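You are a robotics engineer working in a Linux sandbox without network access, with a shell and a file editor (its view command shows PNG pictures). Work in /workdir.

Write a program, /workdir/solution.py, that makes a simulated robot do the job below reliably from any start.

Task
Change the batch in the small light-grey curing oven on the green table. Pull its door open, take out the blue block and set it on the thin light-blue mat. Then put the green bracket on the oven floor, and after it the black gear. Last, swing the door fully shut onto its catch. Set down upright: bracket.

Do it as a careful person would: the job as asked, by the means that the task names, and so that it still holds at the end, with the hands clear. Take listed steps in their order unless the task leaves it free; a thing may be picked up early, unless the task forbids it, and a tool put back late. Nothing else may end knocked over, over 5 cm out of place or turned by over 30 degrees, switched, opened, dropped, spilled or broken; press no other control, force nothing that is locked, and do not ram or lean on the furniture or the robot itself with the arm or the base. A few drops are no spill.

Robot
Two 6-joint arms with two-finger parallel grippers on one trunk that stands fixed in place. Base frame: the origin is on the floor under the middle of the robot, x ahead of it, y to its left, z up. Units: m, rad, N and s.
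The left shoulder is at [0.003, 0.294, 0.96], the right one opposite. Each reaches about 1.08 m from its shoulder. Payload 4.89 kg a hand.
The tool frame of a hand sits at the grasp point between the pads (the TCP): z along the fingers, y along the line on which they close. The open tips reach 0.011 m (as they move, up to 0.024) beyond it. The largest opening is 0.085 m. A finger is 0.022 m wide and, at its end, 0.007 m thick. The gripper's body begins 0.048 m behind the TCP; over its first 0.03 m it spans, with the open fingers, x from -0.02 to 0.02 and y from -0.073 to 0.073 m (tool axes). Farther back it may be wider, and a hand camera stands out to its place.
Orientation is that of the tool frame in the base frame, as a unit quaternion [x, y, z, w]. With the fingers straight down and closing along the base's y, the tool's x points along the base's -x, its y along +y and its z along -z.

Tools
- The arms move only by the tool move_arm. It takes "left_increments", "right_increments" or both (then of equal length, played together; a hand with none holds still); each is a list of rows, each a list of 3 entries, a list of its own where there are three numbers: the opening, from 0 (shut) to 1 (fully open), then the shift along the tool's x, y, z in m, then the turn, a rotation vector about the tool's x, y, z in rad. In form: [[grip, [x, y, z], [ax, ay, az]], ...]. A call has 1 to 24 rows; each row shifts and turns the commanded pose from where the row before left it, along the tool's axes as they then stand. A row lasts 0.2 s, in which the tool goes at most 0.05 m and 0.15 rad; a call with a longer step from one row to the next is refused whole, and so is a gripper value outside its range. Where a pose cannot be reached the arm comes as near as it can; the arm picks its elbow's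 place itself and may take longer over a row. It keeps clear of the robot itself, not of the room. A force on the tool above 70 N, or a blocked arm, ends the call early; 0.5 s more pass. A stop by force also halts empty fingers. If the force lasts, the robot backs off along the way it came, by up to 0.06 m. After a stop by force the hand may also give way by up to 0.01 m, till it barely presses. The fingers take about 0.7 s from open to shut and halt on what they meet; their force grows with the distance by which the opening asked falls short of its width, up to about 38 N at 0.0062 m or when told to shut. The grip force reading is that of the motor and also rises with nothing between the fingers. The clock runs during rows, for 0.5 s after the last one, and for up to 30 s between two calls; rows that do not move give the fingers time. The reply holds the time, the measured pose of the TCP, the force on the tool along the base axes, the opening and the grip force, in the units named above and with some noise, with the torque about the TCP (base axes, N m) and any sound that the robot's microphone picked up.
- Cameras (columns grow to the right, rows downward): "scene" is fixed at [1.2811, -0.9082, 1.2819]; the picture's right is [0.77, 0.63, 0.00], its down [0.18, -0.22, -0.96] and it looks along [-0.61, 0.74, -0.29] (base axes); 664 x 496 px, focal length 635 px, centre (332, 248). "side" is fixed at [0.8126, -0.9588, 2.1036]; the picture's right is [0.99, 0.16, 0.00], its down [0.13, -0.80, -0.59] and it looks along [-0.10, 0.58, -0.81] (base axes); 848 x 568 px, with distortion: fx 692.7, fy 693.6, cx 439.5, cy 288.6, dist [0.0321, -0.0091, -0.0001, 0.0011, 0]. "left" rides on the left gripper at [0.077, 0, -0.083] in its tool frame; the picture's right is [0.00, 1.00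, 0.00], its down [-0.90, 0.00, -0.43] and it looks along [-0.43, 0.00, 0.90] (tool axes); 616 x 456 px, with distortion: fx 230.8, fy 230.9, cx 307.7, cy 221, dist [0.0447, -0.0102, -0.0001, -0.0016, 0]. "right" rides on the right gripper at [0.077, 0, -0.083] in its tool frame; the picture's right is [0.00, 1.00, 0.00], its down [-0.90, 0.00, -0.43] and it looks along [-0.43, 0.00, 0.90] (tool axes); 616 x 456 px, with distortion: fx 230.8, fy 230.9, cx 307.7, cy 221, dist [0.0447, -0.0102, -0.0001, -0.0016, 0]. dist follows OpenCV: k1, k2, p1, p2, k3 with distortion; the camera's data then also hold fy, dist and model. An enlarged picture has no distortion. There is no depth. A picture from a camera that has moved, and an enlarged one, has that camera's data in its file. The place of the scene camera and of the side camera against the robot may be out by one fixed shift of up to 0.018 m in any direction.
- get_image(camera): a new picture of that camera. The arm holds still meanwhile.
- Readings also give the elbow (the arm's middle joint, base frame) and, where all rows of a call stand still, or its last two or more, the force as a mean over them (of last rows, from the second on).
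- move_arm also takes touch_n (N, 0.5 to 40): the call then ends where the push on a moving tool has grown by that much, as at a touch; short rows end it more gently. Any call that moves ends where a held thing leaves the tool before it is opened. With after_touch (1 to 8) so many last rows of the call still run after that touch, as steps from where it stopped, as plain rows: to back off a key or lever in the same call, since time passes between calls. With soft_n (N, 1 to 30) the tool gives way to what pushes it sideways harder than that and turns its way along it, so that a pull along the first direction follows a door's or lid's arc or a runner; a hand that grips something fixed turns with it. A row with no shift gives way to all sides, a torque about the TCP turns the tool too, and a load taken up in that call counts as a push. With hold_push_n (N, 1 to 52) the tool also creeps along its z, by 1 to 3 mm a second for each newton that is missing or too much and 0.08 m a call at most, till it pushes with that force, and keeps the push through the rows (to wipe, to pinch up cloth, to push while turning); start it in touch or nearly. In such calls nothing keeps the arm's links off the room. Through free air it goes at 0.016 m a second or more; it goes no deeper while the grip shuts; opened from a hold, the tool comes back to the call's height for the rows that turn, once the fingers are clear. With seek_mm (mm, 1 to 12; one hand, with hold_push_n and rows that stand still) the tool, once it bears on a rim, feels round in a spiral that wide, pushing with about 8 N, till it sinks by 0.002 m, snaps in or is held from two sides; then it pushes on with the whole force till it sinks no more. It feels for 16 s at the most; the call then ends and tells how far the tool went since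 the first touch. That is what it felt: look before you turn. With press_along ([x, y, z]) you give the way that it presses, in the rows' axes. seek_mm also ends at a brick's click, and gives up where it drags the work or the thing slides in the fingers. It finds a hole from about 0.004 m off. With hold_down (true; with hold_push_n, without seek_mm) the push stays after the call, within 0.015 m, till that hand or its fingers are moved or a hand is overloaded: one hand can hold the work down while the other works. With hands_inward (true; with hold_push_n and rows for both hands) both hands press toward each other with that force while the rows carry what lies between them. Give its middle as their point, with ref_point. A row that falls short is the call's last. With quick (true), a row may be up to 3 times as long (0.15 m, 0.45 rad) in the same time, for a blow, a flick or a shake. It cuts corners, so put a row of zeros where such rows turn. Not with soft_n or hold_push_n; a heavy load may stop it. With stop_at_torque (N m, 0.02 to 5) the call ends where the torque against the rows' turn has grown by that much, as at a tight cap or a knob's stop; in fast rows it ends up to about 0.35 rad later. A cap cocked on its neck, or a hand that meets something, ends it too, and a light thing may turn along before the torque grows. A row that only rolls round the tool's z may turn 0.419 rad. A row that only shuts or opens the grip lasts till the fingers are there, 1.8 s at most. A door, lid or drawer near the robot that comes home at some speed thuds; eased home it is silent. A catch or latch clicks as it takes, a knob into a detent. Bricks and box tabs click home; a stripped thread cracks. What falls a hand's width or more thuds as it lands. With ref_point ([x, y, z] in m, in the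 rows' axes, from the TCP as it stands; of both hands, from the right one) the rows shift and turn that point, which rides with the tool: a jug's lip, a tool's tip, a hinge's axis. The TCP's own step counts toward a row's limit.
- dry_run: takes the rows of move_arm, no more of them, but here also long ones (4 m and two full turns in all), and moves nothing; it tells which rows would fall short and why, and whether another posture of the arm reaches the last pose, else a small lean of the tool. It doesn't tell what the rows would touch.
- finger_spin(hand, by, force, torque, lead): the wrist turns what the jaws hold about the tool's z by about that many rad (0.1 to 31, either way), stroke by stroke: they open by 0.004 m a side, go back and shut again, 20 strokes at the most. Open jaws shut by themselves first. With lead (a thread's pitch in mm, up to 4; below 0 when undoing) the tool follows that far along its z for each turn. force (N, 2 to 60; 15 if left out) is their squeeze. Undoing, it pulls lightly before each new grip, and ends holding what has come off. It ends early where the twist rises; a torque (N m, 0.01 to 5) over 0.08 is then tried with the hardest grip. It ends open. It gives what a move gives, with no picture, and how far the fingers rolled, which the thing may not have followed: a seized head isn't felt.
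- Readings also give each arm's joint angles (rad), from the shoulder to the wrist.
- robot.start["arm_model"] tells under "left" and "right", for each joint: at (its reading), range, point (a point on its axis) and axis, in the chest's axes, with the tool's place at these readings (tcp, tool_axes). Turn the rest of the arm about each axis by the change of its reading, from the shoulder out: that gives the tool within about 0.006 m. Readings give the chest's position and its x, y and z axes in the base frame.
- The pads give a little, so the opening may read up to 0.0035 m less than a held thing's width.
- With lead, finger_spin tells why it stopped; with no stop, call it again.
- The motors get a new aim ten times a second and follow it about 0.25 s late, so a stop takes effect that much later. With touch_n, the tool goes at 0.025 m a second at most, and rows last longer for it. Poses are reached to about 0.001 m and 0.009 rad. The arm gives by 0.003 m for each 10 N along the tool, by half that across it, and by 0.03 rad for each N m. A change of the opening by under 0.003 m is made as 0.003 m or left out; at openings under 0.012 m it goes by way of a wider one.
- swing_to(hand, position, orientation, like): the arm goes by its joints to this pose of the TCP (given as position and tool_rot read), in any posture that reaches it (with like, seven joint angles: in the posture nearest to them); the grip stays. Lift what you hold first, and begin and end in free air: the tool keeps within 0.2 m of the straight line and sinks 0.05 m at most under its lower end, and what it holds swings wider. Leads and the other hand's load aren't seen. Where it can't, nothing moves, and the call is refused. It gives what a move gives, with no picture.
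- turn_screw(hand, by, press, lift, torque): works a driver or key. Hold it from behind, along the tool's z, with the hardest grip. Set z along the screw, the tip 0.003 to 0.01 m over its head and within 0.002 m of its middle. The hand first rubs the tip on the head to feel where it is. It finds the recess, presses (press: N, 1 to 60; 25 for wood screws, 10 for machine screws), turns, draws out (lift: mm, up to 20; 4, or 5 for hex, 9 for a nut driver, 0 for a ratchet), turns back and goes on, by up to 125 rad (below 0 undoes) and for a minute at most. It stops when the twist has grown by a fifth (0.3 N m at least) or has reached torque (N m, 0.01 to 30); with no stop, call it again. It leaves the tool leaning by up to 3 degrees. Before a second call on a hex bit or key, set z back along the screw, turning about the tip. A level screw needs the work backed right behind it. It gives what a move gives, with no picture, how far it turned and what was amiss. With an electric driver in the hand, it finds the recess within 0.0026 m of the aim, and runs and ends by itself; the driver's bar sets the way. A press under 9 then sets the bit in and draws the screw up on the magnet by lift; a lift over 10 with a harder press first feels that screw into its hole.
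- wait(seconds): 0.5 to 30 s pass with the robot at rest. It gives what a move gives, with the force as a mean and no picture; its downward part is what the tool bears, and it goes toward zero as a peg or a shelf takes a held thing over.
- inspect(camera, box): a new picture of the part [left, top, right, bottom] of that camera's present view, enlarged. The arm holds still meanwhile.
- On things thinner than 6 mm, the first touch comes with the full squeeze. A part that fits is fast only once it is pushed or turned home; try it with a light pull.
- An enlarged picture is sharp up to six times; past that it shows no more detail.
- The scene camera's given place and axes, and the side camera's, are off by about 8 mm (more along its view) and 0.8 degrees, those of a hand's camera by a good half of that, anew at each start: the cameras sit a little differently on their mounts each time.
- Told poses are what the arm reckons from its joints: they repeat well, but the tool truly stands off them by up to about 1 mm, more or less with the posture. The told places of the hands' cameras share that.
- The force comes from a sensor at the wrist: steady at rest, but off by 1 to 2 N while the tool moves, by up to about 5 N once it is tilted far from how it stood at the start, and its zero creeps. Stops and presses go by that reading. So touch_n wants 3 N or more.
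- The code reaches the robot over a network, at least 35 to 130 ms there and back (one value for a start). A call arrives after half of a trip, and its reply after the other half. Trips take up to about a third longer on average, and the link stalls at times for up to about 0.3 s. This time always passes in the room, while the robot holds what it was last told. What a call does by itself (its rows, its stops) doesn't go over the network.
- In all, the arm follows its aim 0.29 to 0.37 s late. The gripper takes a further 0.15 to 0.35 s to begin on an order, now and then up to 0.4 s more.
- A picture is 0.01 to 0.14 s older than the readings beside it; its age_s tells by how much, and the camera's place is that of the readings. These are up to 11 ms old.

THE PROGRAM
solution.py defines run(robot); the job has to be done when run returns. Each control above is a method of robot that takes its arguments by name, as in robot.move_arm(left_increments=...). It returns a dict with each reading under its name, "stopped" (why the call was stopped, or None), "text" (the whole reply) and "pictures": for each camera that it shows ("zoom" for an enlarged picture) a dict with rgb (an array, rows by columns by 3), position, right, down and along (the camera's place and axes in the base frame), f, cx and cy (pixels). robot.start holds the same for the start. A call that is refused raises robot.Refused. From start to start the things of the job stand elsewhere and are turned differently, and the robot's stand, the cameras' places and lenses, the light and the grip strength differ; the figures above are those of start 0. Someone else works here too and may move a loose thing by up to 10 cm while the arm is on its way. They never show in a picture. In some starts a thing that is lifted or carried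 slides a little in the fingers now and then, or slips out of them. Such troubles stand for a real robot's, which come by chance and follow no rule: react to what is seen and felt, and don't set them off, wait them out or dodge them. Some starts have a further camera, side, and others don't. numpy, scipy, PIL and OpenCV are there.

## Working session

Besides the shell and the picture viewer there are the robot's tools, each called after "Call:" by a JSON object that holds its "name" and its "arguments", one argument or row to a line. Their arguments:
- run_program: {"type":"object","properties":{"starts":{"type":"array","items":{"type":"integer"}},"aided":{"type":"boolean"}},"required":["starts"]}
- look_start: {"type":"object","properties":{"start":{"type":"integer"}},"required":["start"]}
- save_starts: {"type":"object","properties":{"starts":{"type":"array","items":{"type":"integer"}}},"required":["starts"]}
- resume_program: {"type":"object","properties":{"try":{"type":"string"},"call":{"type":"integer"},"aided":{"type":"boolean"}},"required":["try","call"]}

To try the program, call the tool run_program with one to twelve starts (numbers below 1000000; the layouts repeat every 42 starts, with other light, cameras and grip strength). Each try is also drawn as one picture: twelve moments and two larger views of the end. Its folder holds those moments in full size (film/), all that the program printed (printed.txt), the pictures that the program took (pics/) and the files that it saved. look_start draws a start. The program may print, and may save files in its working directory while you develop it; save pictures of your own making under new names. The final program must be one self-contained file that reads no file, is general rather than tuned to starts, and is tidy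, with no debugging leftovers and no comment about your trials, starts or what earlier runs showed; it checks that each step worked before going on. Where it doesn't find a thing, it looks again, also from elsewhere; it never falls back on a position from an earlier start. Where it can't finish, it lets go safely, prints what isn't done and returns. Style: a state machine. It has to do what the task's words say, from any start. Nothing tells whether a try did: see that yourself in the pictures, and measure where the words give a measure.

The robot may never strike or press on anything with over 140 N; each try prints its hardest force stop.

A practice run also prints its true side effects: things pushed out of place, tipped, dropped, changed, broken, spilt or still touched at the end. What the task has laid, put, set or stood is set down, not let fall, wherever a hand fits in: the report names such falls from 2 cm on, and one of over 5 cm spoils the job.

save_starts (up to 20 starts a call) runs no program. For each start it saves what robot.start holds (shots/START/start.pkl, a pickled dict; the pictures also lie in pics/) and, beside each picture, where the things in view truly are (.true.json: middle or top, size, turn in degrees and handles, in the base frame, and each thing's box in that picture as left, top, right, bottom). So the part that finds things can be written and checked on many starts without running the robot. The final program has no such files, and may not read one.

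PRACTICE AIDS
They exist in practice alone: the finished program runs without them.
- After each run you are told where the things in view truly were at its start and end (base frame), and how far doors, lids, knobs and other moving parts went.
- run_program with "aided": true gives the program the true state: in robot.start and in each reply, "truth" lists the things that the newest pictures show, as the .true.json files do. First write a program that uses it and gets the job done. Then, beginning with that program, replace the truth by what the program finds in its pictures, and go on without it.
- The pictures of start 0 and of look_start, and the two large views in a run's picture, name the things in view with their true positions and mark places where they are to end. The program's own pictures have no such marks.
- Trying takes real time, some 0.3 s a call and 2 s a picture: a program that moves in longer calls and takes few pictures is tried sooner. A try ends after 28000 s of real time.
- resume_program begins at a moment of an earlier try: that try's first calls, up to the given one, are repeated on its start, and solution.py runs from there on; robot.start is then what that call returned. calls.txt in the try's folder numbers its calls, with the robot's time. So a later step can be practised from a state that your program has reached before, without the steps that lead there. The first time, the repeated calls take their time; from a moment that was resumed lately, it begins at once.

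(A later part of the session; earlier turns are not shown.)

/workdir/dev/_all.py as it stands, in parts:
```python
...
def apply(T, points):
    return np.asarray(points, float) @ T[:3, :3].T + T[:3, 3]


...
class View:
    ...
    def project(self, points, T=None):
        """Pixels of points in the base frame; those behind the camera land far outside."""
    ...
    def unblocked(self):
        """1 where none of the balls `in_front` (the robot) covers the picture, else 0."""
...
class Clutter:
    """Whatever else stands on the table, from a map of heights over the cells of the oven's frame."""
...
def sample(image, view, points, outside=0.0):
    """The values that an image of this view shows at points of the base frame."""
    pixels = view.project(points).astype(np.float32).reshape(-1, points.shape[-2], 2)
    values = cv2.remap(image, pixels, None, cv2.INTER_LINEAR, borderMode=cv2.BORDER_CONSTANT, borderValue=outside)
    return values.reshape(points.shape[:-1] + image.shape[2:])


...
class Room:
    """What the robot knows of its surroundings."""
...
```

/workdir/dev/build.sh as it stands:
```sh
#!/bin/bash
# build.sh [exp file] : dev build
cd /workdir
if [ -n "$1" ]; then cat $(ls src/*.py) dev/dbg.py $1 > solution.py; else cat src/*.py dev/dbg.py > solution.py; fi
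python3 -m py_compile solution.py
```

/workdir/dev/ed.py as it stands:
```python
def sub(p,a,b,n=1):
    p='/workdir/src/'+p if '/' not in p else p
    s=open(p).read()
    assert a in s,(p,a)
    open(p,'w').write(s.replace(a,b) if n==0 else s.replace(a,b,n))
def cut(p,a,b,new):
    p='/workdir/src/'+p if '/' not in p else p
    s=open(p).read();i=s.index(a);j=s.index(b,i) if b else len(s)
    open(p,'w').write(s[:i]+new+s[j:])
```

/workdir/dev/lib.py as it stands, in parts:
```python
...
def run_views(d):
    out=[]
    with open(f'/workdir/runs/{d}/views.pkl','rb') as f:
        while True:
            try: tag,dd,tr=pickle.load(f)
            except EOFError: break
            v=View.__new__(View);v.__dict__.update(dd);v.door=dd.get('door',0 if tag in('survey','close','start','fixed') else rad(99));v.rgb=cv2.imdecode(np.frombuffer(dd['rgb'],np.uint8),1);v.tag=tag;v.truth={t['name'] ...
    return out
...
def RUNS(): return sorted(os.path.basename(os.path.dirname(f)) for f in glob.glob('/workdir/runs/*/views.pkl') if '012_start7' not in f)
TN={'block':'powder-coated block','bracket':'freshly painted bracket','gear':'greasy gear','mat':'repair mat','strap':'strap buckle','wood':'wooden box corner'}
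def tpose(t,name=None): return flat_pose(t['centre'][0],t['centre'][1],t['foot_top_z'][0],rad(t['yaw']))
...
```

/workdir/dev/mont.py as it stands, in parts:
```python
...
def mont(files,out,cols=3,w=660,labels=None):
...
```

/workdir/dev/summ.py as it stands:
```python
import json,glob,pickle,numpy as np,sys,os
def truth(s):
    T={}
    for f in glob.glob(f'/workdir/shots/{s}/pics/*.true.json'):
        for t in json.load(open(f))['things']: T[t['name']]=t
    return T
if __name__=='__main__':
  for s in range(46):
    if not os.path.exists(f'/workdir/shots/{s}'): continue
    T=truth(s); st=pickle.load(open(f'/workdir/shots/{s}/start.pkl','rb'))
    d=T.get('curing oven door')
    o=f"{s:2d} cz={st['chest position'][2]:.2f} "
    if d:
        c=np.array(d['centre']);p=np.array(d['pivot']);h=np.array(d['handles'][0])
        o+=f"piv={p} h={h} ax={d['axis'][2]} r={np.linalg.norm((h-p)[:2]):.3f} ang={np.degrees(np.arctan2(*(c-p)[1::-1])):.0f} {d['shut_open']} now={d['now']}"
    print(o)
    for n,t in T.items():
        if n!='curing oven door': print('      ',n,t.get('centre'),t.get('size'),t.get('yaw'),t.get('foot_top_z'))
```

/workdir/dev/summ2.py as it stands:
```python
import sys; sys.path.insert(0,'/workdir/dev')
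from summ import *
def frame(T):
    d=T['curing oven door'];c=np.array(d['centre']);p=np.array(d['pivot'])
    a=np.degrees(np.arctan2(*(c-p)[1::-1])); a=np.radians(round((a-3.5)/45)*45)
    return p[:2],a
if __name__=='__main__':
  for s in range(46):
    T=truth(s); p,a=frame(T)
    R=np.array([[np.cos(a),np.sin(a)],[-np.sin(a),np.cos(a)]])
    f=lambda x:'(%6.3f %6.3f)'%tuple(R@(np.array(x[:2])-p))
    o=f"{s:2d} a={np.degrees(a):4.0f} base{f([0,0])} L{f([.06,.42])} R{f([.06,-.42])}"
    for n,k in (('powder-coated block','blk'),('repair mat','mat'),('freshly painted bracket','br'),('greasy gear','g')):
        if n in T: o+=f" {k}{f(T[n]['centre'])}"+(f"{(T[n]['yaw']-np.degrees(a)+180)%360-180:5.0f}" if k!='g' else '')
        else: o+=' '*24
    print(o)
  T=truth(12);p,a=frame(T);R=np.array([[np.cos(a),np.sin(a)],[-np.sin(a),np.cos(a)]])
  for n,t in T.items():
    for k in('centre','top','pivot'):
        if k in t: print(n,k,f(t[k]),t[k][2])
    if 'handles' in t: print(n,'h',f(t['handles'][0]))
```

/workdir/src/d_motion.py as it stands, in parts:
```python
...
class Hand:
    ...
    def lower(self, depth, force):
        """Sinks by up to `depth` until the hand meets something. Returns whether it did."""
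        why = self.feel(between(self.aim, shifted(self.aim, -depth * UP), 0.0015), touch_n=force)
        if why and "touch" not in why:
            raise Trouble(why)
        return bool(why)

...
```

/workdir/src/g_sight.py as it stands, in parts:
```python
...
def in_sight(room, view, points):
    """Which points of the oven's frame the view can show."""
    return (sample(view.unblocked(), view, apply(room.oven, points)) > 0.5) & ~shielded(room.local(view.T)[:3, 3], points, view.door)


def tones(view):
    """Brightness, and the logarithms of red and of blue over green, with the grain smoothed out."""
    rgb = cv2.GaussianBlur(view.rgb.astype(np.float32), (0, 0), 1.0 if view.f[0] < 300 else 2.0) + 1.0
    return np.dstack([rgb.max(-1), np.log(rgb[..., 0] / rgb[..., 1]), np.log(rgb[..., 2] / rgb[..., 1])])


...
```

```bash
cd /workdir; cut -c1-250 runs/015_start0/moves.txt | head -90
```

```text
== find_oven  [1] cpu=0
first 266 oven error [3.5 2.8] 0.26
== park  [1] cpu=4
  [2] t=5.3 l n=5  off=0.6mm/0.004 F=[ 0.2  0.  -0.2] w=0.0852 gf=0.0  
== survey  [2] cpu=4
  [3] t=7.3 r n=6  off=0.5mm/0.004 F=[0.2 1.8 1.4] w=0.0852 gf=0.0  
  [6] t=10.7 r n=8  off=0.7mm/0.006 F=[0.  0.  1.1] w=0.0852 gf=0.1  
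  [9] t=14.2 r n=8  off=0.5mm/0.005 F=[-0.2  3.1  1.2] w=0.0852 gf=0.0  
  [12] t=20.6 r n=23  off=0.7mm/0.005 F=[-0.5  3.1  2.4] w=0.0852 gf=0.0  
  [15] t=23.6 r n=6  off=0.5mm/0.006 F=[-0.3  1.2  0.6] w=0.0852 gf=0.1  
survey 5 336 oven error [ 2.  -1.7] 0.38
found bracket (0.781,-0.184,0.900,-90) q=0.96 err [ 0.4 -2.   0. ] 0deg h=0.060
  [18] t=28.7 r n=8  off=0.7mm/0.008 F=[-0.5  1.5  1. ] w=0.0852 gf=0.1  
  [21] t=31.2 r n=3  off=0.6mm/0.005 F=[0.1 2.5 1.2] w=0.0852 gf=0.1  
found bracket (0.780,-0.185,0.900,-90) q=0.97 err [-0. -1.  0.] -0deg h=0.060
found gear (0.426,-0.142,0.900,45) q=0.90 err [ 0.4 -0.1  0. ] 0deg h=0.040
  [24] t=35.3 r n=9  off=1.3mm/0.005 F=[0.2 0.3 0.9] w=0.0852 gf=0.0  
  [27] t=38.7 r n=3  off=2.0mm/0.005 F=[-0.6  3.   1.8] w=0.0852 gf=0.1  
found gear (0.426,-0.143,0.900,45) q=0.86 err [0.7 1.  0. ] 0deg h=0.040
== choose  [29] cpu=8
== open_door  [29] cpu=8
  [30] t=43.5 r n=1  off=1.1mm/0.005 F=[-0.2  3.2  1.6] w=0.0504 gf=0.0  
  [31] t=49.0 r n=24  off=0.9mm/0.005 F=[0.1 2.6 2. ] w=0.0504 gf=0.1  
  [32] t=49.9 r n=1  off=1.1mm/0.004 F=[-0.4  2.8  1.3] w=0.0504 gf=0.1  
  [33] t=53.4 r n=3 ['touch_n'] off=1.0mm/0.002 F=[0.2 1.6 1.5] w=0.0501 gf=0.1  
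  [34] t=55.3 r n=1  off=2.2mm/0.008 F=[-3.3  4.7  1.9] w=0.0112 gf=37.4  
  [35] t=57.1 r n=6  off=2.7mm/0.004 F=[-0.5  8.3  2.1] w=0.0112 gf=37.9  
  [36] t=58.9 r n=5  off=2.8mm/0.008 F=[-2.1  9.4  2.5] w=0.0112 gf=38.1  
  [37] t=61.7 r n=11  off=3.6mm/0.008 F=[4.1 9.9 2.1] w=0.0112 gf=37.9  
  [38] t=65.0 r n=13  off=2.3mm/0.006 F=[9.5 1.2 2.6] w=0.0112 gf=38.1  
  [39] t=66.9 r n=1  off=2.3mm/0.006 F=[ 1.  -1.9  2.6] w=0.0501 gf=0.1  
  [40] t=68.2 r n=3  off=1.3mm/0.002 F=[ 0.4 -1.9  1.9] w=0.0501 gf=0.1  
== check_door  [40] cpu=8
  [41] t=69.9 r n=1  off=1.2mm/0.002 F=[ 0.3 -1.6  1.9] w=0.0000 gf=30.5  
  [42] t=74.3 r n=17  off=1.1mm/0.008 F=[0.1 4.  2. ] w=0.0000 gf=30.3  
  [45] t=77.2 r n=4  off=1.8mm/0.003 F=[-0.4  4.3  2.8] w=0.0000 gf=30.5  
door seen 102.5 believed 103.0 true 101.7
== choose  [47] cpu=9
== locate block [47] cpu=9
  [48] t=82.0 r n=14  off=1.8mm/0.003 F=[-0.2  5.1  3.5] w=0.0000 gf=31.0  
  [51] t=84.8 r n=4  off=1.3mm/0.003 F=[-0.3  4.6  3.3] w=0.0000 gf=30.8  
found block (0.080,0.127,0.940,162) q=0.98 err [-2.9  3.6  0. ] -1deg h=0.025
== choose block [53] cpu=9
== plan block [53] cpu=9
== shove block [53] cpu=10
shove drag 0.02 (0.100,0.135,0.940,162)
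  [54] t=88.4 r n=3  off=1.2mm/0.005 F=[0.  4.4 2.8] w=0.0000 gf=30.7  
  truth check err [-2.9  3.6  0. ] -1deg h=0.025 {'tilt': 0}
still there block (array([-1.,  0.]), 0.989175260283874, 0.9883227344992052)
  [57] t=98.2 r n=8 ['touch_n'] off=1.1mm/0.006 F=[0.1 4.2 3.3] w=0.0000 gf=30.6  
  [58] t=100.6 r n=11 ['touch_n'] off=7.8mm/0.006 F=[0.8 4.9 4.4] w=0.0000 gf=29.5 stopped in row 9 (right hand): the force on the tool changed by as much as was asked; the commanded pose now lies on the row's line, as far along as the tool go 
TROUBLE stopped in row 9 (right hand): the force on the tool changed by as much as was asked; the commanded pose now lies on the row's line, as far along as the tool got
== recover block [58] cpu=10
  [59] t=109.3 r n=8 ['touch_n'] off=0.7mm/0.000 F=[0.7 4.8 2. ] w=0.0000 gf=30.4  
== choose block [59] cpu=10
== locate block [59] cpu=10
  [60] t=110.8 r n=4  off=0.9mm/0.006 F=[-0.1  4.2  2.9] w=0.0000 gf=30.6  
  [63] t=113.5 r n=4  off=0.9mm/0.008 F=[-0.2  4.6  3. ] w=0.0000 gf=30.7  
found block (0.079,0.128,0.940,-17) q=0.98 err [ 4.2 -4.3  0. ] -1deg h=0.025
== choose block [65] cpu=10
== plan block [65] cpu=10
== shove block [65] cpu=12
shove drag 0.02 (0.100,0.135,0.940,-17)
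  [66] t=117.3 r n=3  off=0.7mm/0.004 F=[0.5 4.8 2. ] w=0.0000 gf=30.9  
  truth check err [ 4.2 -4.3  0. ] -1deg h=0.025 {'tilt': 0}
still there block (array([0.5, 0.5]), 0.9582107944679013, 0.9607363034102716)
  [69] t=127.1 r n=8 ['touch_n'] off=1.2mm/0.004 F=[0.1 4.5 2.9] w=0.0000 gf=30.4  
  [70] t=129.5 r n=11 ['touch_n'] off=7.6mm/0.004 F=[0.6 4.6 4.2] w=0.0000 gf=28.2 stopped in row 9 (right hand): the force on the tool changed by as much as was asked; the commanded pose now lies on the row's line, as far along as the tool go 
TROUBLE stopped in row 9 (right hand): the force on the tool changed by as much as was asked; the commanded pose now lies on the row's line, as far along as the tool got
== recover block [70] cpu=12
  [71] t=138.1 r n=8 ['touch_n'] off=0.8mm/0.000 F=[0.3 4.7 2.5] w=0.0000 gf=30.3  
== choose block [71] cpu=12
== locate block [71] cpu=12
  [72] t=139.7 r n=4  off=0.8mm/0.004 F=[-0.2  4.6  3.9] w=0.0000 gf=30.6  
  [75] t=142.4 r n=4  off=0.5mm/0.003 F=[0.4 4.3 3. ] w=0.0000 gf=30.5  
found block (0.080,0.127,0.940,164) q=0.97 err [-3.6  3.5  0. ] -2deg h=0.025
== choose block [77] cpu=12
== plan block [77] cpu=12
== shove block [77] cpu=13
shove drag 0.02 (0.100,0.135,0.940,164)
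  [78] t=146.1 r n=3  off=0.3mm/0.006 F=[0.3 3.9 2.4] w=0.0000 gf=30.6  
  truth check err [-3.6  3.5  0. ] -2deg h=0.025 {'tilt': 0}
still there block (array([1. , 0.5]), 0.9732745591229267, 0.9739596786064428)
  [81] t=155.9 r n=8 ['touch_n'] off=0.7mm/0.005 F=[-0.1  4.   2.8] w=0.0000 gf=30.7  
  [82] t=158.2 r n=11 ['touch_n'] off=7.7mm/0.004 F=[-0.3  4.6  3.6] w=0.0000 gf=27.7 stopped in row 9 (right hand): the force on the tool changed by as much as was asked; the commanded pose now lies on the row's line, as far along as the tool go 
TROUBLE stopped in row 9 (right hand): the force on the tool changed by as much as was asked; the commanded pose now lies on the row's line, as far along as the tool got
== recover block [82] cpu=13
  [83] t=166.9 r n=8 ['touch_n'] off=0.9mm/0.003 F=[0.  5.  2.9] w=0.0000 gf=30.8  
== choose block [83] cpu=13
== locate block [83] cpu=13
```

View /workdir/runs/015_start0/film.png

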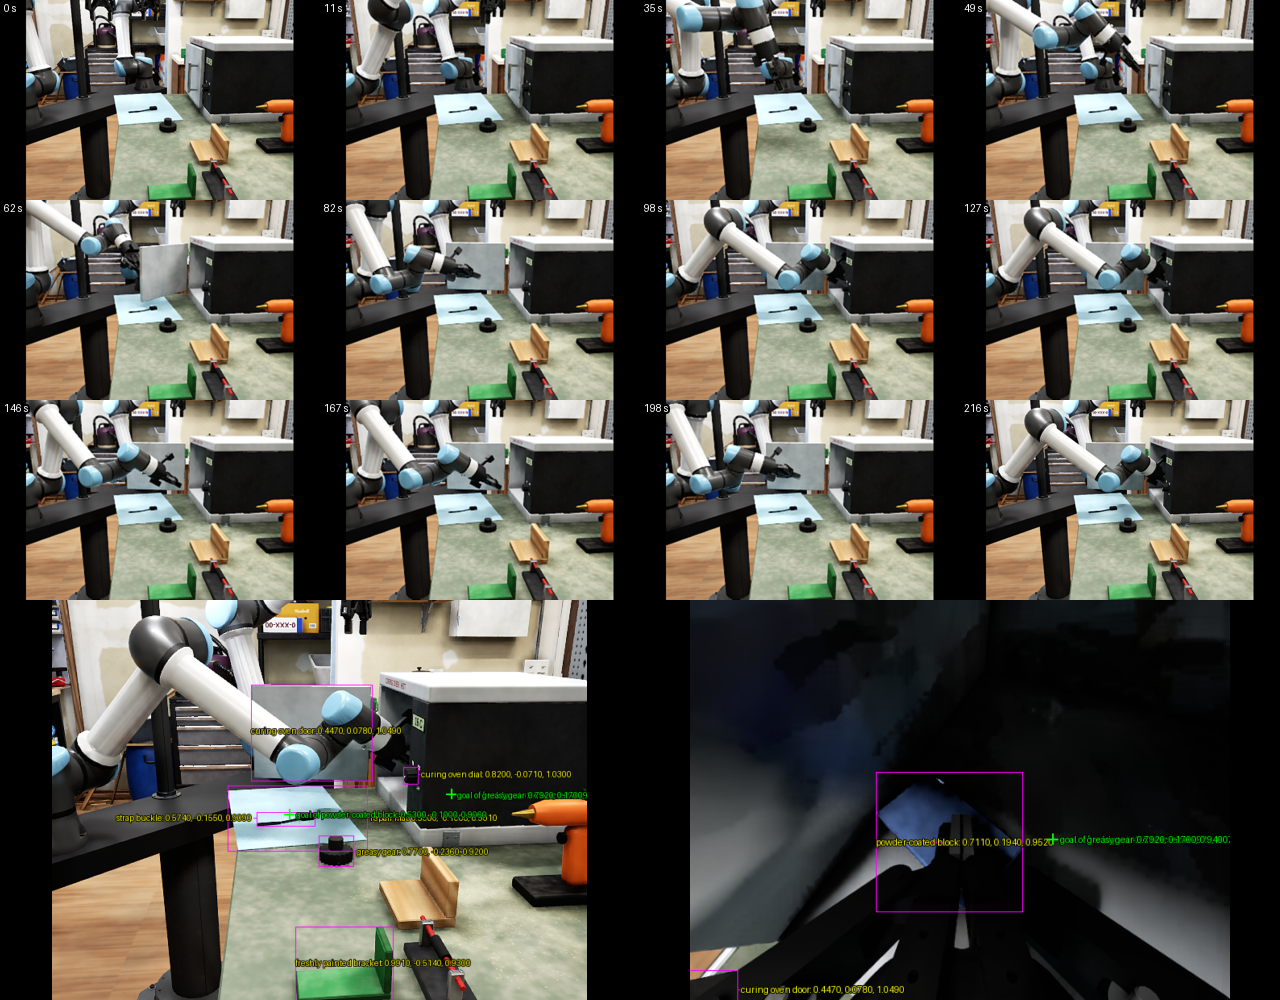

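```bash
cd /workdir; python3 - <<'EOF'
import sys; sys.path.insert(0,'dev')
from ed import *
sub('d_motion.py','if why and "touch" not in why:','if why and "as much as was asked" not in why:')
EOF
dev/build.sh
cat > dev/log.sh <<'EOF'
#!/bin/bash
# log.sh rundir [from-pattern] : compact log
grep -v "^  \[" /workdir/runs/$1/moves.txt | grep -v "^== \(choose\|plan\|locate\|find_oven\|park\|grasp\)" | cut -c1-${2:-170}
EOF
chmod +x dev/log.sh
```

```text
(no output)
```

Call:
{"name": "run_program", "arguments": {
  "starts": [0,5],
  "aided": true
}}

```text
start 0: the program ran to its end; ended at 312 s after 198 calls; force stops 0; side effects: none; picture: runs/016_start0/film.png
truly, at the start (base frame, m): curing oven door middle [0.68, 0.069, 1.049], turned to 0.0 degrees (shut 0.0, open 105.0); repair mat middle [0.53, -0.1, 0.901], turned -128.0 degrees; freshly painted bracket middle [0.991, -0.514, 0.93], turned -135.0 degrees; greasy gear middle [0.77, -0.236, 0.92], turned -39.0 degrees; strap buckle middle [0.574, -0.155, 0.909], turned -120.0 degrees
truly, at the end (base frame, m): curing oven door middle [0.447, 0.078, 1.049], turned to 101.7 degrees (shut 0.0, open 105.0); powder-coated block middle [0.514, -0.042, 0.915], turned 66.0 degrees; repair mat middle [0.53, -0.1, 0.901], turned -128.0 degrees; freshly painted bracket middle [0.991, -0.514, 0.93], turned -135.0 degrees; greasy gear middle [0.77, -0.236, 0.92], turned -39.0 degrees; wooden box corner middle [0.964, -0.3, 0.935], turned -45.0 degrees; curing oven dial middle [0.82, -0.071, 1.03], turned to -0.0 degrees (shut 0.0, open 270.0); glue gun switch middle [1.129, -0.116, 1.063], turned to -0.0 degrees (shut 0.0, open 50.0); glue gun trigger middle [1.111, -0.133, 0.995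], slid to -0.0 (shut 0.0, open 0.003); cable joint clamped in its holder middle [1.068, -0.432, 0.923], turned -45.0 degrees; glue gun middle [1.11, -0.135, 0.977], turned -45.0 degrees; glue stick middle [1.181, -0.064, 1.035], slid to 0.0 (shut 0.0, open 0.045); strap buckle middle [0.574, -0.155, 0.909], turned -120.0 degrees; assembly table left top drawer middle [0.7, -0.12, 0.786], slid to 0.0 (shut 0.0, open 0.383)
truly, parts that move: curing oven door turns from 0 (shut) to 105 (open) degrees: 0 at the start, 0 to 101.7 on the way, 101.7 at the end; curing oven dial turns from 0 (shut) to 270 (open) degrees: -0 at the start, -0 to -0 on the way, -0 at the end; glue gun switch turns from 0 (shut) to 50 (open) degrees: -0 at the start, -0 to -0 on the way, -0 at the end; glue gun trigger slides from 0 (shut) to 3 (open) mm: -0 at the start, -0 to -0 on the way, -0 at the end; glue stick slides from 0 (shut) to 45 (open) mm: 0 at the start, 0 to 0 on the way, 0 at the end; assembly table left top drawer slides from 0 (shut) to 383 (open) mm: 0 at the start, 0 to 0 on the way, 0 at the end; heat gun switch turns from 0 (shut) to 50 (open) degrees: -0 at the start, -0 to -0 on the way, -0 at the end; assembly table left second drawer slides from 0 (shut) to 383 (open) mm: 0 at the start, 0 to 0 on the way, 0 at the end
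Trouble: there is no way to move the block
Trouble: the block isn't to be seen
Trouble: the block isn't to be seen
Trouble: the block isn't to be seen
Trouble: there is no way to move the block
Not done.

start 5: the program ran to its end; ended at 453 s after 294 calls; force stops 0; side effects: none; picture: runs/016_start5/film.png
truly, at the start (base frame, m): curing oven door middle [0.786, 0.104, 1.049], turned to 0.0 degrees (shut 0.0, open 105.0); powder-coated block middle [0.899, 0.089, 0.952], turned -178.0 degrees; repair mat middle [0.721, -0.099, 0.901], turned 135.0 degrees; freshly painted bracket middle [0.827, -0.269, 0.93], turned 89.0 degrees; greasy gear middle [0.914, -0.194, 0.92], turned -43.0 degrees; strap buckle middle [0.662, -0.137, 0.909], turned 143.0 degrees
truly, at the end (base frame, m): curing oven door middle [0.553, 0.114, 1.049], turned to 102.2 degrees (shut 0.0, open 105.0); powder-coated block middle [0.74, -0.084, 0.915], turned 180.0 degrees; repair mat middle [0.721, -0.099, 0.901], turned 135.0 degrees; freshly painted bracket middle [0.914, 0.151, 0.97], turned 105.0 degrees; floor of the curing oven top [0.898, 0.205, 0.94], turned -45.0 degrees; greasy gear middle [0.837, 0.144, 0.96], turned -73.0 degrees; curing oven dial middle [0.926, -0.036, 1.03], turned to -0.0 degrees (shut 0.0, open 270.0); wooden box corner middle [1.085, -0.28, 0.935], turned -45.0 degrees; glue gun switch middle [1.235, -0.081, 1.063], turned to -0.0 degrees (shut 0.0, open 50.0); glue gun trigger middle [1.217, -0.098, 0.995], slid to -0.0 (shut 0.0, open 0.003); strap buckle middle [0.662, -0.137, 0.909], turned 143.0 degrees; cable joint clamped in its holder middle [1.174, -0.396, 0.923], turned -45.0 degrees; glue gun middle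 [1.216, -0.099, 0.977], turned -45.0 degrees; assembly table left top drawer middle [0.806, -0.085, 0.786], slid to 0.0 (shut 0.0, open 0.383); glue stick middle [1.287, -0.029, 1.035], slid to 0.0 (shut 0.0, open 0.045)
truly, parts that move: curing oven door turns from 0 (shut) to 105 (open) degrees: 0 at the start, 0 to 102.2 on the way, 102.2 at the end; curing oven dial turns from 0 (shut) to 270 (open) degrees: -0 at the start, -0 to -0 on the way, -0 at the end; glue gun switch turns from 0 (shut) to 50 (open) degrees: -0 at the start, -0 to -0 on the way, -0 at the end; glue gun trigger slides from 0 (shut) to 3 (open) mm: -0 at the start, -0 to -0 on the way, -0 at the end; assembly table left top drawer slides from 0 (shut) to 383 (open) mm: 0 at the start, 0 to 0 on the way, 0 at the end; glue stick slides from 0 (shut) to 45 (open) mm: 0 at the start, 0 to 0 on the way, 0 at the end; assembly table left second drawer slides from 0 (shut) to 383 (open) mm: 0 at the start, 0 to 0 on the way, 0 at the end; assembly table left third drawer slides from 0 (shut) to 383 (open) mm: 0 at the start, 0 to 0 on the way, 0 at the end
Trouble: the block isn't to be seen
Trouble: the block isn't to be seen
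Trouble: the block isn't to be seen
Trouble: the block isn't to be seen
Trouble: the block isn't to be seen
Not done.
```

```bash
cd /workdir; dev/log.sh 016_start0 | sed -n 10,60p; echo; dev/log.sh 016_start5 | sed -n 10,75p
```

```text
door seen 102.5 believed 103.0 true 101.7
found block (0.080,0.127,0.940,164) q=0.97 err [-3.6  3.4  0. ] -2deg h=0.025
== shove block [53] cpu=12
shove drag 0.02 (0.100,0.135,0.940,164)
  truth check err [-3.6  3.4  0. ] -2deg h=0.025 {'tilt': 0}
still there block (array([1., 0.]), 0.9883509932854477, 0.9909199889246414)
found block (0.102,0.134,0.940,163) q=0.99 err [-1.5  4.1  0. ] -0deg h=0.025
== shove block [66] cpu=13
shove twist 0.02 (0.132,0.176,0.940,125)
  truth check err [-1.5  4.1  0. ] -0deg h=0.025 {'tilt': 0}
still there block (array([-1.,  0.]), 0.9864271457085828, 0.9881029886535654)
found block (0.141,0.177,0.940,123) q=0.99 err [-2.3  2.3  0. ] -2deg h=0.025
plan block 16mm p33 h112 w0.05 z0.949 (0.141,0.177,0.940,123) -> (0.110,-0.185,0.903,120)
== approach block [79] cpu=14
  truth check err [-2.3  2.3  0. ] -2deg h=0.025 {'tilt': 0}
still there block (array([-0.5,  0. ]), 0.9858898497951752, 0.9881386861313869)
  truth check err [-2.3  2.3  0. ] -2deg h=0.025 {'tilt': 0}
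still there block (array([-3. ,  0.5]), 0.31848268988362205, 0.3563651258327611)
== carry block [87] cpu=14
  truth lifted err [-3.1  0.6  0.4] -8deg h=0.026 {'tilt': 0}
  truth carried err [-0.   0.2 -9.2] -9deg h=0.026 {'tilt': 1}
  truth carried err [-0.4  0.2 -9.5] -9deg h=0.027 {'tilt': 1}
  truth carried err [-0.2  0.5 -9.3] -9deg h=0.027 {'tilt': 1}
== set_down block [99] cpu=14
set down dz 0.0092
found block (0.122,-0.220,0.903,135) q=0.05 err [ 35.7 -15.6   0. ] -24deg h=0.025
found block None
found block (0.921,0.257,0.900,52) q=0.55 err [-847.5  371.5    3. ] 59deg h=0.025
TROUBLE there is no way to move the block
== recover block [127] cpu=15
found block None
found block (0.289,0.481,0.940,81) q=0.06 err [-684.1   78.2  -37. ] 29deg h=0.025
found block (0.922,0.257,0.900,52) q=0.54 err [-849.4  367.7    3. ] 59deg h=0.025
TROUBLE the block isn't to be seen
== recover block [145] cpu=16
found block None
found block None
found block (0.924,0.259,0.900,52) q=0.54 err [-850.4  372.7    3. ] 59deg h=0.025
TROUBLE the block isn't to be seen
== recover block [163] cpu=17
found block None
found block None
found block (0.921,0.256,0.900,52) q=0.54 err [-846.7  372.2    3. ] 59deg h=0.025
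TROUBLE the block isn't to be seen
== recover block [181] cpu=18
found block None
found block (0.290,0.490,0.940,81) q=0.04 err [-693.9   78.3  -37. ] 29deg h=0.025
found block (0.921,0.253,0.900,51) q=0.56 err [-848.2  364.2    3. ] 59deg h=0.025
TROUBLE there is no way to move the block
== give_up block [199] cpu=19

door seen 103.0 believed 103.0 true 102.2
found block (0.241,0.081,0.940,-132) q=0.88 err [0.8 0.6 0. ] -1deg h=0.025
== shove block [52] cpu=22
shove drag 0.02 (0.220,0.070,0.940,-132)
  truth check err [0.8 0.6 0. ] -1deg h=0.025 {'tilt': 0}
still there block (array([ 0. , -0.5]), 0.8927239758913066, 0.8920423631864214)
found block (0.221,0.072,0.940,-132) q=0.82 err [0.4 0.6 0. ] -1deg h=0.025
plan block 19mm p45 h45 w0.05 z0.949 (0.221,0.072,0.940,-132) -> (0.250,-0.155,0.903,-135)
== approach block [66] cpu=22
  truth check err [0.4 0.6 0. ] -1deg h=0.025 {'tilt': 0}
still there block (array([0., 1.]), 0.8122332859174964, 0.8157800785433774)
  truth check err [0.4 0.6 0. ] -1deg h=0.025 {'tilt': 0}
still there block (array([0., 1.]), 0.9468438236514494, 0.9458696089779075)
== carry block [74] cpu=22
  truth lifted err [-0.7  0.2  2.3] -0deg h=0.025 {'tilt': 0}
  truth carried err [-1.1  0.9  2.7] -0deg h=0.025 {'tilt': 0}
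  truth carried err [-0.7  1.   3.1] -0deg h=0.025 {'tilt': 0}
  truth carried err [-0.1  0.6  2.5] 0deg h=0.025 {'tilt': 0}
== set_down block [86] cpu=23
set down dz -0.0026
found block (0.247,-0.157,0.903,-135) q=0.30 err [-3.6  0.5  0. ] 0deg h=0.025
found block (0.368,0.123,0.940,56) q=0.03 err [-295.9  -55.8  -37. ] -11deg h=0.025
found block (0.250,-0.154,0.903,-135) q=0.31 err [ 0.5 -0.1  0. ] 0deg h=0.025
TROUBLE the block isn't to be seen
== recover block [115] cpu=24
plan bracket 18mm p39u h60 w0.006 z0.949 (0.441,-0.224,0.900,134) -> (0.207,0.135,0.940,150)
== approach bracket [115] cpu=24
  truth check err [-0.9 -0.6  0. ] -0deg h=0.060 {'tilt': 0}
still there bracket (array([-1.,  0.]), 0.9021428571428571, 0.9238653001464129)
  truth check err [-0.9 -0.6  0. ] -0deg h=0.060 {'tilt': 0}
still there bracket (array([-0.5,  0. ]), 0.875, 0.8758758758758759)
== carry bracket [123] cpu=24
  truth lifted err [-2.2 -0.7 -0.5] 0deg h=0.060 {'tilt': 0}
  truth carried err [-1.9 -1.  -0.5] 0deg h=0.060 {'tilt': 0}
  truth carried err [-1.9 -0.5 -1. ] -0deg h=0.060 {'tilt': 0}
  truth carried err [-1.4 -0.4 -0.4] -0deg h=0.060 {'tilt': 0}
== set_down bracket [135] cpu=24
set down dz 0.0008
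found bracket (0.207,0.139,0.940,149) q=0.91 err [-2.9  3.3  0. ] 1deg h=0.060
plan gear 18mm p52 h105 w0.025 z0.949 (0.451,-0.111,0.900,45) -> (0.157,0.075,0.940,15)
== approach gear [145] cpu=25
  truth check err [0.8 0.3 0. ] 0deg h=0.040 {'tilt': 0}
still there gear (array([0., 1.]), 0.9103413143148242, 0.914665304036791)
  truth check err [0.8 0.3 0. ] 0deg h=0.040 {'tilt': 0}
still there gear (array([0. , 2.5]), 0.9527644918060401, 0.9921259842519685)
== carry gear [153] cpu=26
  truth lifted err [ 0.9  0.2 -0.5] 0deg h=0.040 {'tilt': 0}
  truth carried err [ 0.1  1.1 -1.3] 0deg h=0.041 {'tilt': 0}
  truth carried err [ 1.2  1.4 -1.2] 0deg h=0.041 {'tilt': 0}
  truth carried err [ 0.6  1.4 -0.6] 0deg h=0.040 {'tilt': 0}
== set_down gear [165] cpu=26
set down dz 0.0006
found gear (0.157,0.078,0.940,45) q=0.75 err [-1.2 -2.8  0. ] 0deg h=0.040
== review gear [175] cpu=26
found bracket (0.206,0.138,0.940,150) q=0.90 err [-2.8  2.2  0. ] 0deg h=0.060
found gear (0.157,0.080,0.940,45) q=0.75 err [-1.9 -3.5  0. ] 0deg h=0.040
found block (0.248,-0.158,0.903,49) q=0.11 err [3.6 1.  0. ] -5deg h=0.025
found block (0.283,0.480,0.940,81) q=0.03 err [-632.3  -60.9  -37. ] -37deg h=0.025
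found block (0.250,-0.154,0.903,-135) q=0.30 err [ 0.5 -0.1  0. ] 0deg h=0.025
TROUBLE the block isn't to be seen
== recover gear [205] cpu=28
== review gear [205] cpu=28
found bracket (0.207,0.138,0.940,149) q=0.89 err [-2.   2.7  0. ] 1deg h=0.060
found gear (0.157,0.080,0.940,45) q=0.75 err [-1.9 -3.5  0. ] 0deg h=0.040
found block (0.251,-0.159,0.903,54) q=0.11 err [3.4 3.7 0. ] -9deg h=0.025
found block (0.157,0.454,0.940,95) q=-0.01 err [-614.4  -36.7  -37. ] -50deg h=0.025
```

```bash
cd /workdir; sed -n '/== approach block/,/== locate/p' runs/016_start0/moves.txt | head -30 | cut -c1-200; cat > dev/pv.py <<'EOF'
from lib import *
# pv.py run n1 n2 ... : montage of recorded views
d=sys.argv[1];V=run_views(d)
if len(sys.argv)==2: print([(v.ctx['n'],v.tag) for v in V]);sys.exit()
sel=[v for v in V if str(v.ctx['n']) in sys.argv[2:] or v.tag in sys.argv[2:]]
g=float(os.environ.get('G',1))
mont([(255*(v.rgb[:,:,::-1]/255.)**g).astype(np.uint8) for v in sel],'m1.png',min(3,len(sel)),int(os.environ.get('W',500)),[f"{v.ctx['n']} {v.tag}" for v in sel])
EOF
cd dev; python3 pv.py 016_start0;  python3 pv.py 016_start5; cat mont.py
```

```text
== approach block [79] cpu=14
  [80] t=145.8 r n=3  off=1.5mm/0.009 F=[0.6 4.9 2. ] w=0.0000 gf=30.9  
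  [81] t=147.7 r n=1  off=1.5mm/0.008 F=[0.5 4.9 2.2] w=0.0784 gf=0.0  
  truth check err [-2.3  2.3  0. ] -2deg h=0.025 {'tilt': 0}
still there block (array([-0.5,  0. ]), 0.9858898497951752, 0.9881386861313869)
  [84] t=159.7 r n=10 ['touch_n'] off=1.6mm/0.007 F=[-0.5  3.3  3.2] w=0.0784 gf=0.1  
  truth check err [-2.3  2.3  0. ] -2deg h=0.025 {'tilt': 0}
still there block (array([-3. ,  0.5]), 0.31848268988362205, 0.3563651258327611)
== grasp block [86] cpu=14
  [87] t=163.0 r n=1  off=1.6mm/0.006 F=[-0.9  5.4  7.1] w=0.0501 gf=37.6  
== carry block [87] cpu=14
  [88] t=164.3 r n=3  off=2.5mm/0.006 F=[-0.2  4.   0.1] w=0.0501 gf=37.5  
  truth lifted err [-3.1  0.6  0.4] -8deg h=0.026 {'tilt': 0}
  [91] t=175.4 r n=12 ['touch_n'] off=2.0mm/0.006 F=[-0.7  4.3  0.3] w=0.0501 gf=37.5  
  truth carried err [-0.   0.2 -9.2] -9deg h=0.026 {'tilt': 1}
  [94] t=177.6 r n=2  off=2.2mm/0.006 F=[-0.1  3.8  1.5] w=0.0501 gf=37.4  
  truth carried err [-0.4  0.2 -9.5] -9deg h=0.027 {'tilt': 1}
  [97] t=180.8 r n=7  off=3.1mm/0.005 F=[0.4 3.9 0.9] w=0.0501 gf=37.5  
  truth carried err [-0.2  0.5 -9.3] -9deg h=0.027 {'tilt': 1}
== set_down block [99] cpu=14
  [100] t=183.5 r n=15 ['touch_n'] off=17.4mm/0.005 F=[0.3 3.9 2.3] w=0.0501 gf=37.6 stopped in row 5 (right hand): the force on the tool changed by as much as was asked; the commanded pose now lies o
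set down dz 0.0092
  [101] t=185.0 r n=1  off=0.0mm/0.000 F=[0.2 3.6 2.7] w=0.0784 gf=0.0  
  [102] t=189.6 r n=4 ['touch_n'] off=0.5mm/0.006 F=[0.4 4.4 2.3] w=0.0784 gf=0.1  
== locate block [102] cpu=14
[(5, 'survey'), (8, 'survey'), (11, 'survey'), (14, 'survey'), (17, 'survey'), (20, 'close'), (23, 'close'), (26, 'close'), (29, 'close'), (44, 'door'), (47, 'door'), (50, 'inside'), (53, 'inside'), (56, 'check'), (63, 'inside'), (66, 'inside'), (69, 'check'), (76, 'inside'), (79, 'inside'), (83, 'check'), (86, 'check'), (90, 'lifted'), (93, 'carried'), (96, 'carried'), (99, 'carried'), (106, 'close'), (109, 'close'), (112, 'inside'), (115, 'inside'), (118, 'search'), (121, 'search'), (124, 'search'), (127, 'search'), (130, 'inside'), (133, 'inside'), (136, 'search'), (139, 'search'), (142, 'search'), (145, 'search'), (148, 'inside'), (151, 'inside'), (154, 'search'), (157, 'search'), (160, 'search'), (163, 'search'), (166, 'inside'), (169, 'inside'), (172, 'search'), (175, 'search'), (178, 'search'), (181, 'search'), (184, 'inside'), (187, 'inside'), (190, 'search'), (193, 'search'), (196, 'search'), (199, 'search')]
[(5, 'survey'), (8, 'survey'), (11, 'survey'), (14, 'survey'), (17, 'survey'), (20, 'close'), (23, 'close'), (26, 'close'), (29, 'close'), (43, 'door'), (46, 'door'), (49, 'inside'), (52, 'inside'), (56, 'check'), (63, 'inside'), (66, 'inside'), (70, 'check'), (73, 'check'), (77, 'lifted'), (80, 'carried'), (83, 'carried'), (86, 'carried'), (93, 'close'), (96, 'close'), (99, 'inside'), (102, 'inside'), (106, 'search'), (109, 'search'), (112, 'search'), (115, 'search'), (119, 'check'), (122, 'check'), (126, 'lifted'), (129, 'carried'), (132, 'carried'), (135, 'carried'), (142, 'inside'), (145, 'inside'), (149, 'check'), (152, 'check'), (156, 'lifted'), (159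, 'carried'), (162, 'carried'), (165, 'carried'), (172, 'inside'), (175, 'inside'), (178, 'inside'), (181, 'inside'), (184, 'close'), (187, 'close'), (190, 'inside'), (193, 'inside'), (196, 'search'), (199, 'search'), (202, 'search'), (205, 'search'), (208, 'inside'), (211, 'inside'), (214, 'close'), (217, 'close'), (220, 'inside'), (223, 'inside'), (226, 'search'), (229, 'search'), (232, 'search'), (235, 'search'), (238, 'inside'), (241, 'inside'), (244, 'close'), (247, 'close'), (250, 'inside'), (253, 'inside'), (256, 'search'), (259, 'search'), (262, 'search'), (265, 'search'), (268, 'inside'), (271, 'inside'), (274, 'close'), (277, 'close'), (280, 'inside'), (283, 'inside'), (286, 'search'), (289, 'search'), (292, 'search'), (295, 'search')]
import sys,cv2,numpy as np,os
def mont(files,out,cols=3,w=660,labels=None):
    ims=[]
    for i,f in enumerate(files):
        im=cv2.imread(f) if isinstance(f,str) else f
        if im is None: im=np.zeros((100,133,3),np.uint8)
        im=cv2.resize(im,(w,int(w*im.shape[0]/im.shape[1])),interpolation=cv2.INTER_AREA)
        l=labels[i] if labels else (f if isinstance(f,str) else str(i))
        cv2.putText(im,str(l)[-40:],(4,18),0,0.6,(0,0,0),3);cv2.putText(im,str(l)[-40:],(4,18),0,0.6,(0,255,255),1)
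        ims.append(im)
    h=max(i.shape[0] for i in ims)
    ims=[np.pad(i,((0,h-i.shape[0]),(0,0),(0,0))) for i in ims]
    while len(ims)%cols: ims.append(np.zeros_like(ims[0]))
    cv2.imwrite(out,np.vstack([np.hstack(ims[i:i+cols]) for i in range(0,len(ims),cols)]))
if __name__=='__main__':
    mont(sys.argv[4:],sys.argv[1],int(sys.argv[2]),int(sys.argv[3]))
```

```bash
cd /workdir/dev; python3 pv.py 016_start0 83 86 90 93 99 106 109 118 44; cp m1.png m2.png; python3 pv.py 016_start5 93 96 119 122 132 149 152 162 172
```

```text
(no output)
```

View /workdir/dev/m2.png

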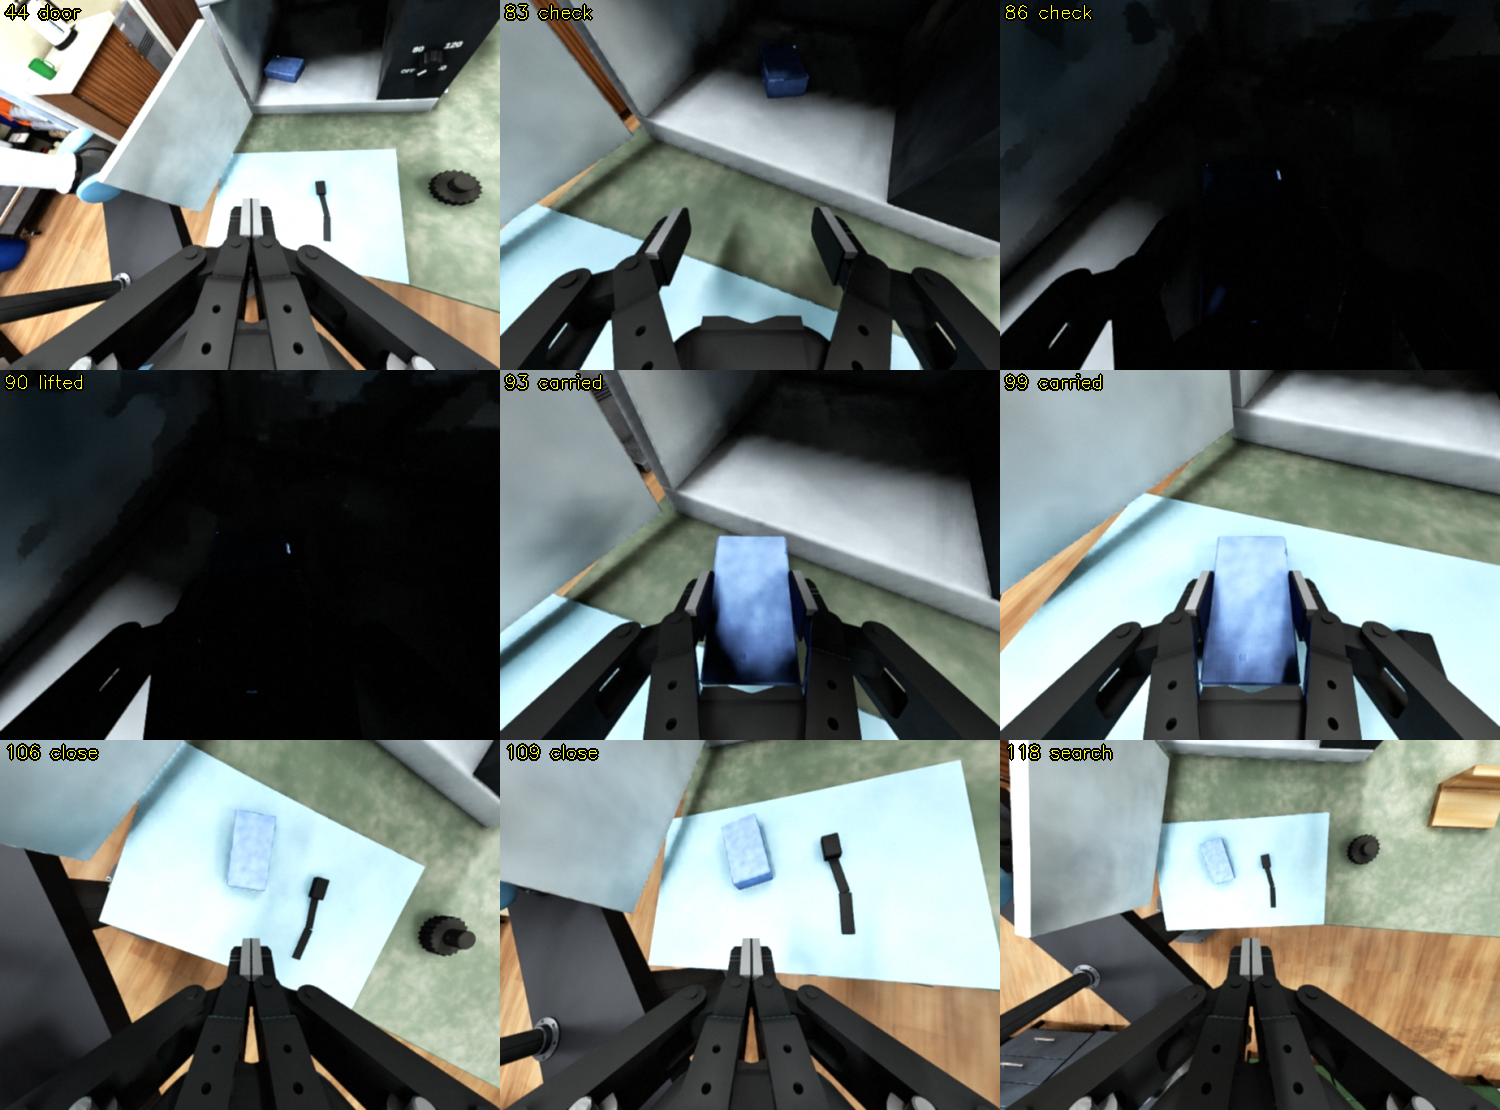

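View /workdir/dev/m1.png

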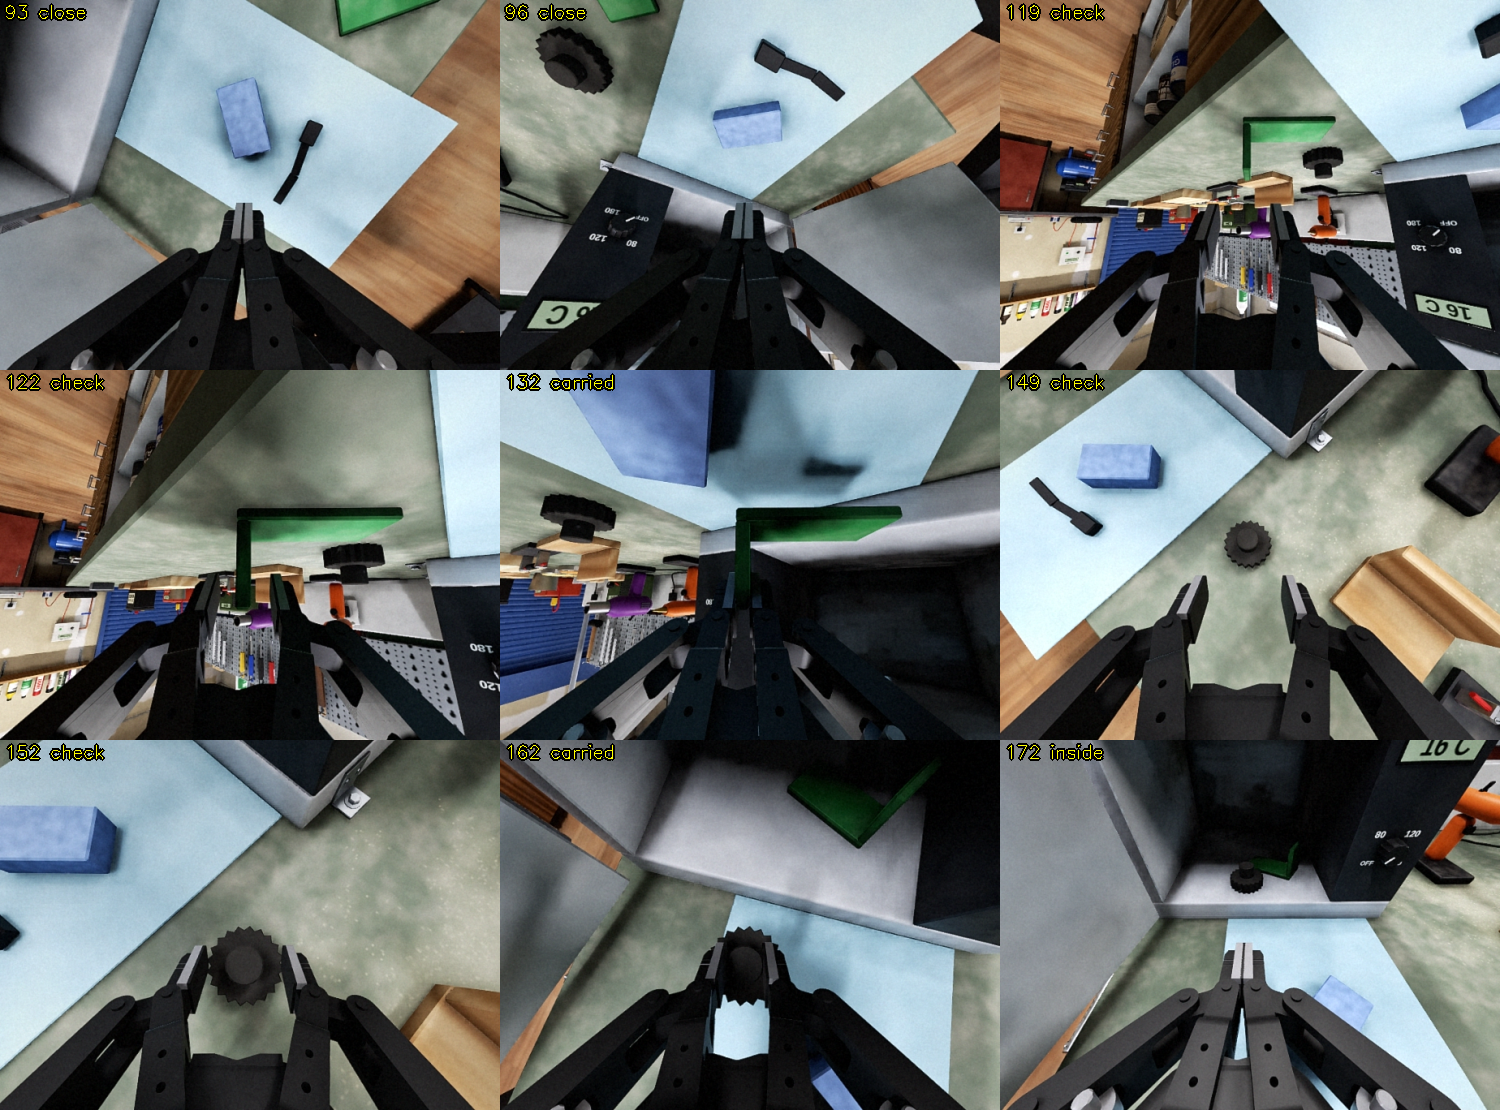

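```bash
cd /workdir/dev; cat >> lib.py <<'EOF'
def room_at(v):
    c=v.ctx;room=Room(c['oven']);room.mat=c['mat'];room.tone=c['tone'];room.door=v.door
    for t in room.things: t.T=c['things'][t.name]
    room.clutter=Clutter(room.oven,c['heights'].astype(float))
    return room
def tmask(v,th,T,er=0):
    m=np.zeros(v.rgb.shape[:2],np.uint8)
    for part in th.parts: cv2.fillConvexPoly(m,cv2.convexHull(v.project(apply(T,part)).round().astype(np.int32)),1)
    if er>0: m=cv2.erode(m,np.ones((2*er+1,)*2,np.uint8))
    if er<0: m=cv2.dilate(m,np.ones((-2*er+1,)*2,np.uint8))
    return m>0
def NEW(k=16): return [d for d in RUNS() if int(d[:3])>=k]
EOF
cat > t21.py <<'EOF'
from lib import *
for d in (sys.argv[1:] or NEW()):
    V=run_views(d);n=0
    for v in V:
        t=v.truth.get(TN['block'])
        if not t or t['foot_top_z'][0]>0.91 or v.tag not in('close',): continue
        n+=1
        if n>2: break
        room=room_at(v);to=tones(v);m=tmask(v,room.block,tpose(t),2)&(v.unblocked()>0)
        pts=apply(room.mat,np.array(list(itertools.product(np.linspace(-.11,.11,23),np.linspace(-.18,.18,37),[0]))))
        ok=in_sight(room,v,apply(np.linalg.inv(room.oven),pts))&(sample(tmask(v,room.block,tpose(t),-3).astype(np.float32),v,pts)<.1)
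        M=sample(to,v,pts)[ok];M=M[M[:,0]>100]
        f=lambda a:' '.join(f'{np.percentile(a[:,k],p):.2f}' if k else f'{np.percentile(a[:,k],p):.0f}' for k in range(3) for p in(5,50,95))
        print(d[4:],'tab',room.tone.round(2),'| blk',f(to[m]),'| mat',f(M))
EOF
python3 t21.py
```

```text
start0 tab [ 1.797e+02 -8.000e-02 -1.400e-01] | blk 254 256 256 -0.20 -0.18 -0.16 0.05 0.11 0.16 | mat 244 256 256 -0.21 -0.14 -0.02 -0.00 0.00 0.06
start0 tab [ 1.797e+02 -8.000e-02 -1.400e-01] | blk 200 255 256 -0.46 -0.18 -0.16 0.05 0.11 0.41 | mat 247 256 256 -0.20 -0.12 -0.03 -0.00 0.00 0.05
start5 tab [ 1.7076e+02 -5.0000e-02 -1.1000e-01] | blk 191 207 218 -0.23 -0.20 -0.18 0.22 0.25 0.31 | mat 193 221 236 -0.20 -0.14 -0.10 0.04 0.06 0.09
start5 tab [ 1.7076e+02 -5.0000e-02 -1.1000e-01] | blk 137 231 239 -0.44 -0.16 -0.13 0.17 0.20 0.49 | mat 204 230 239 -0.18 -0.13 -0.09 0.02 0.06 0.08
```

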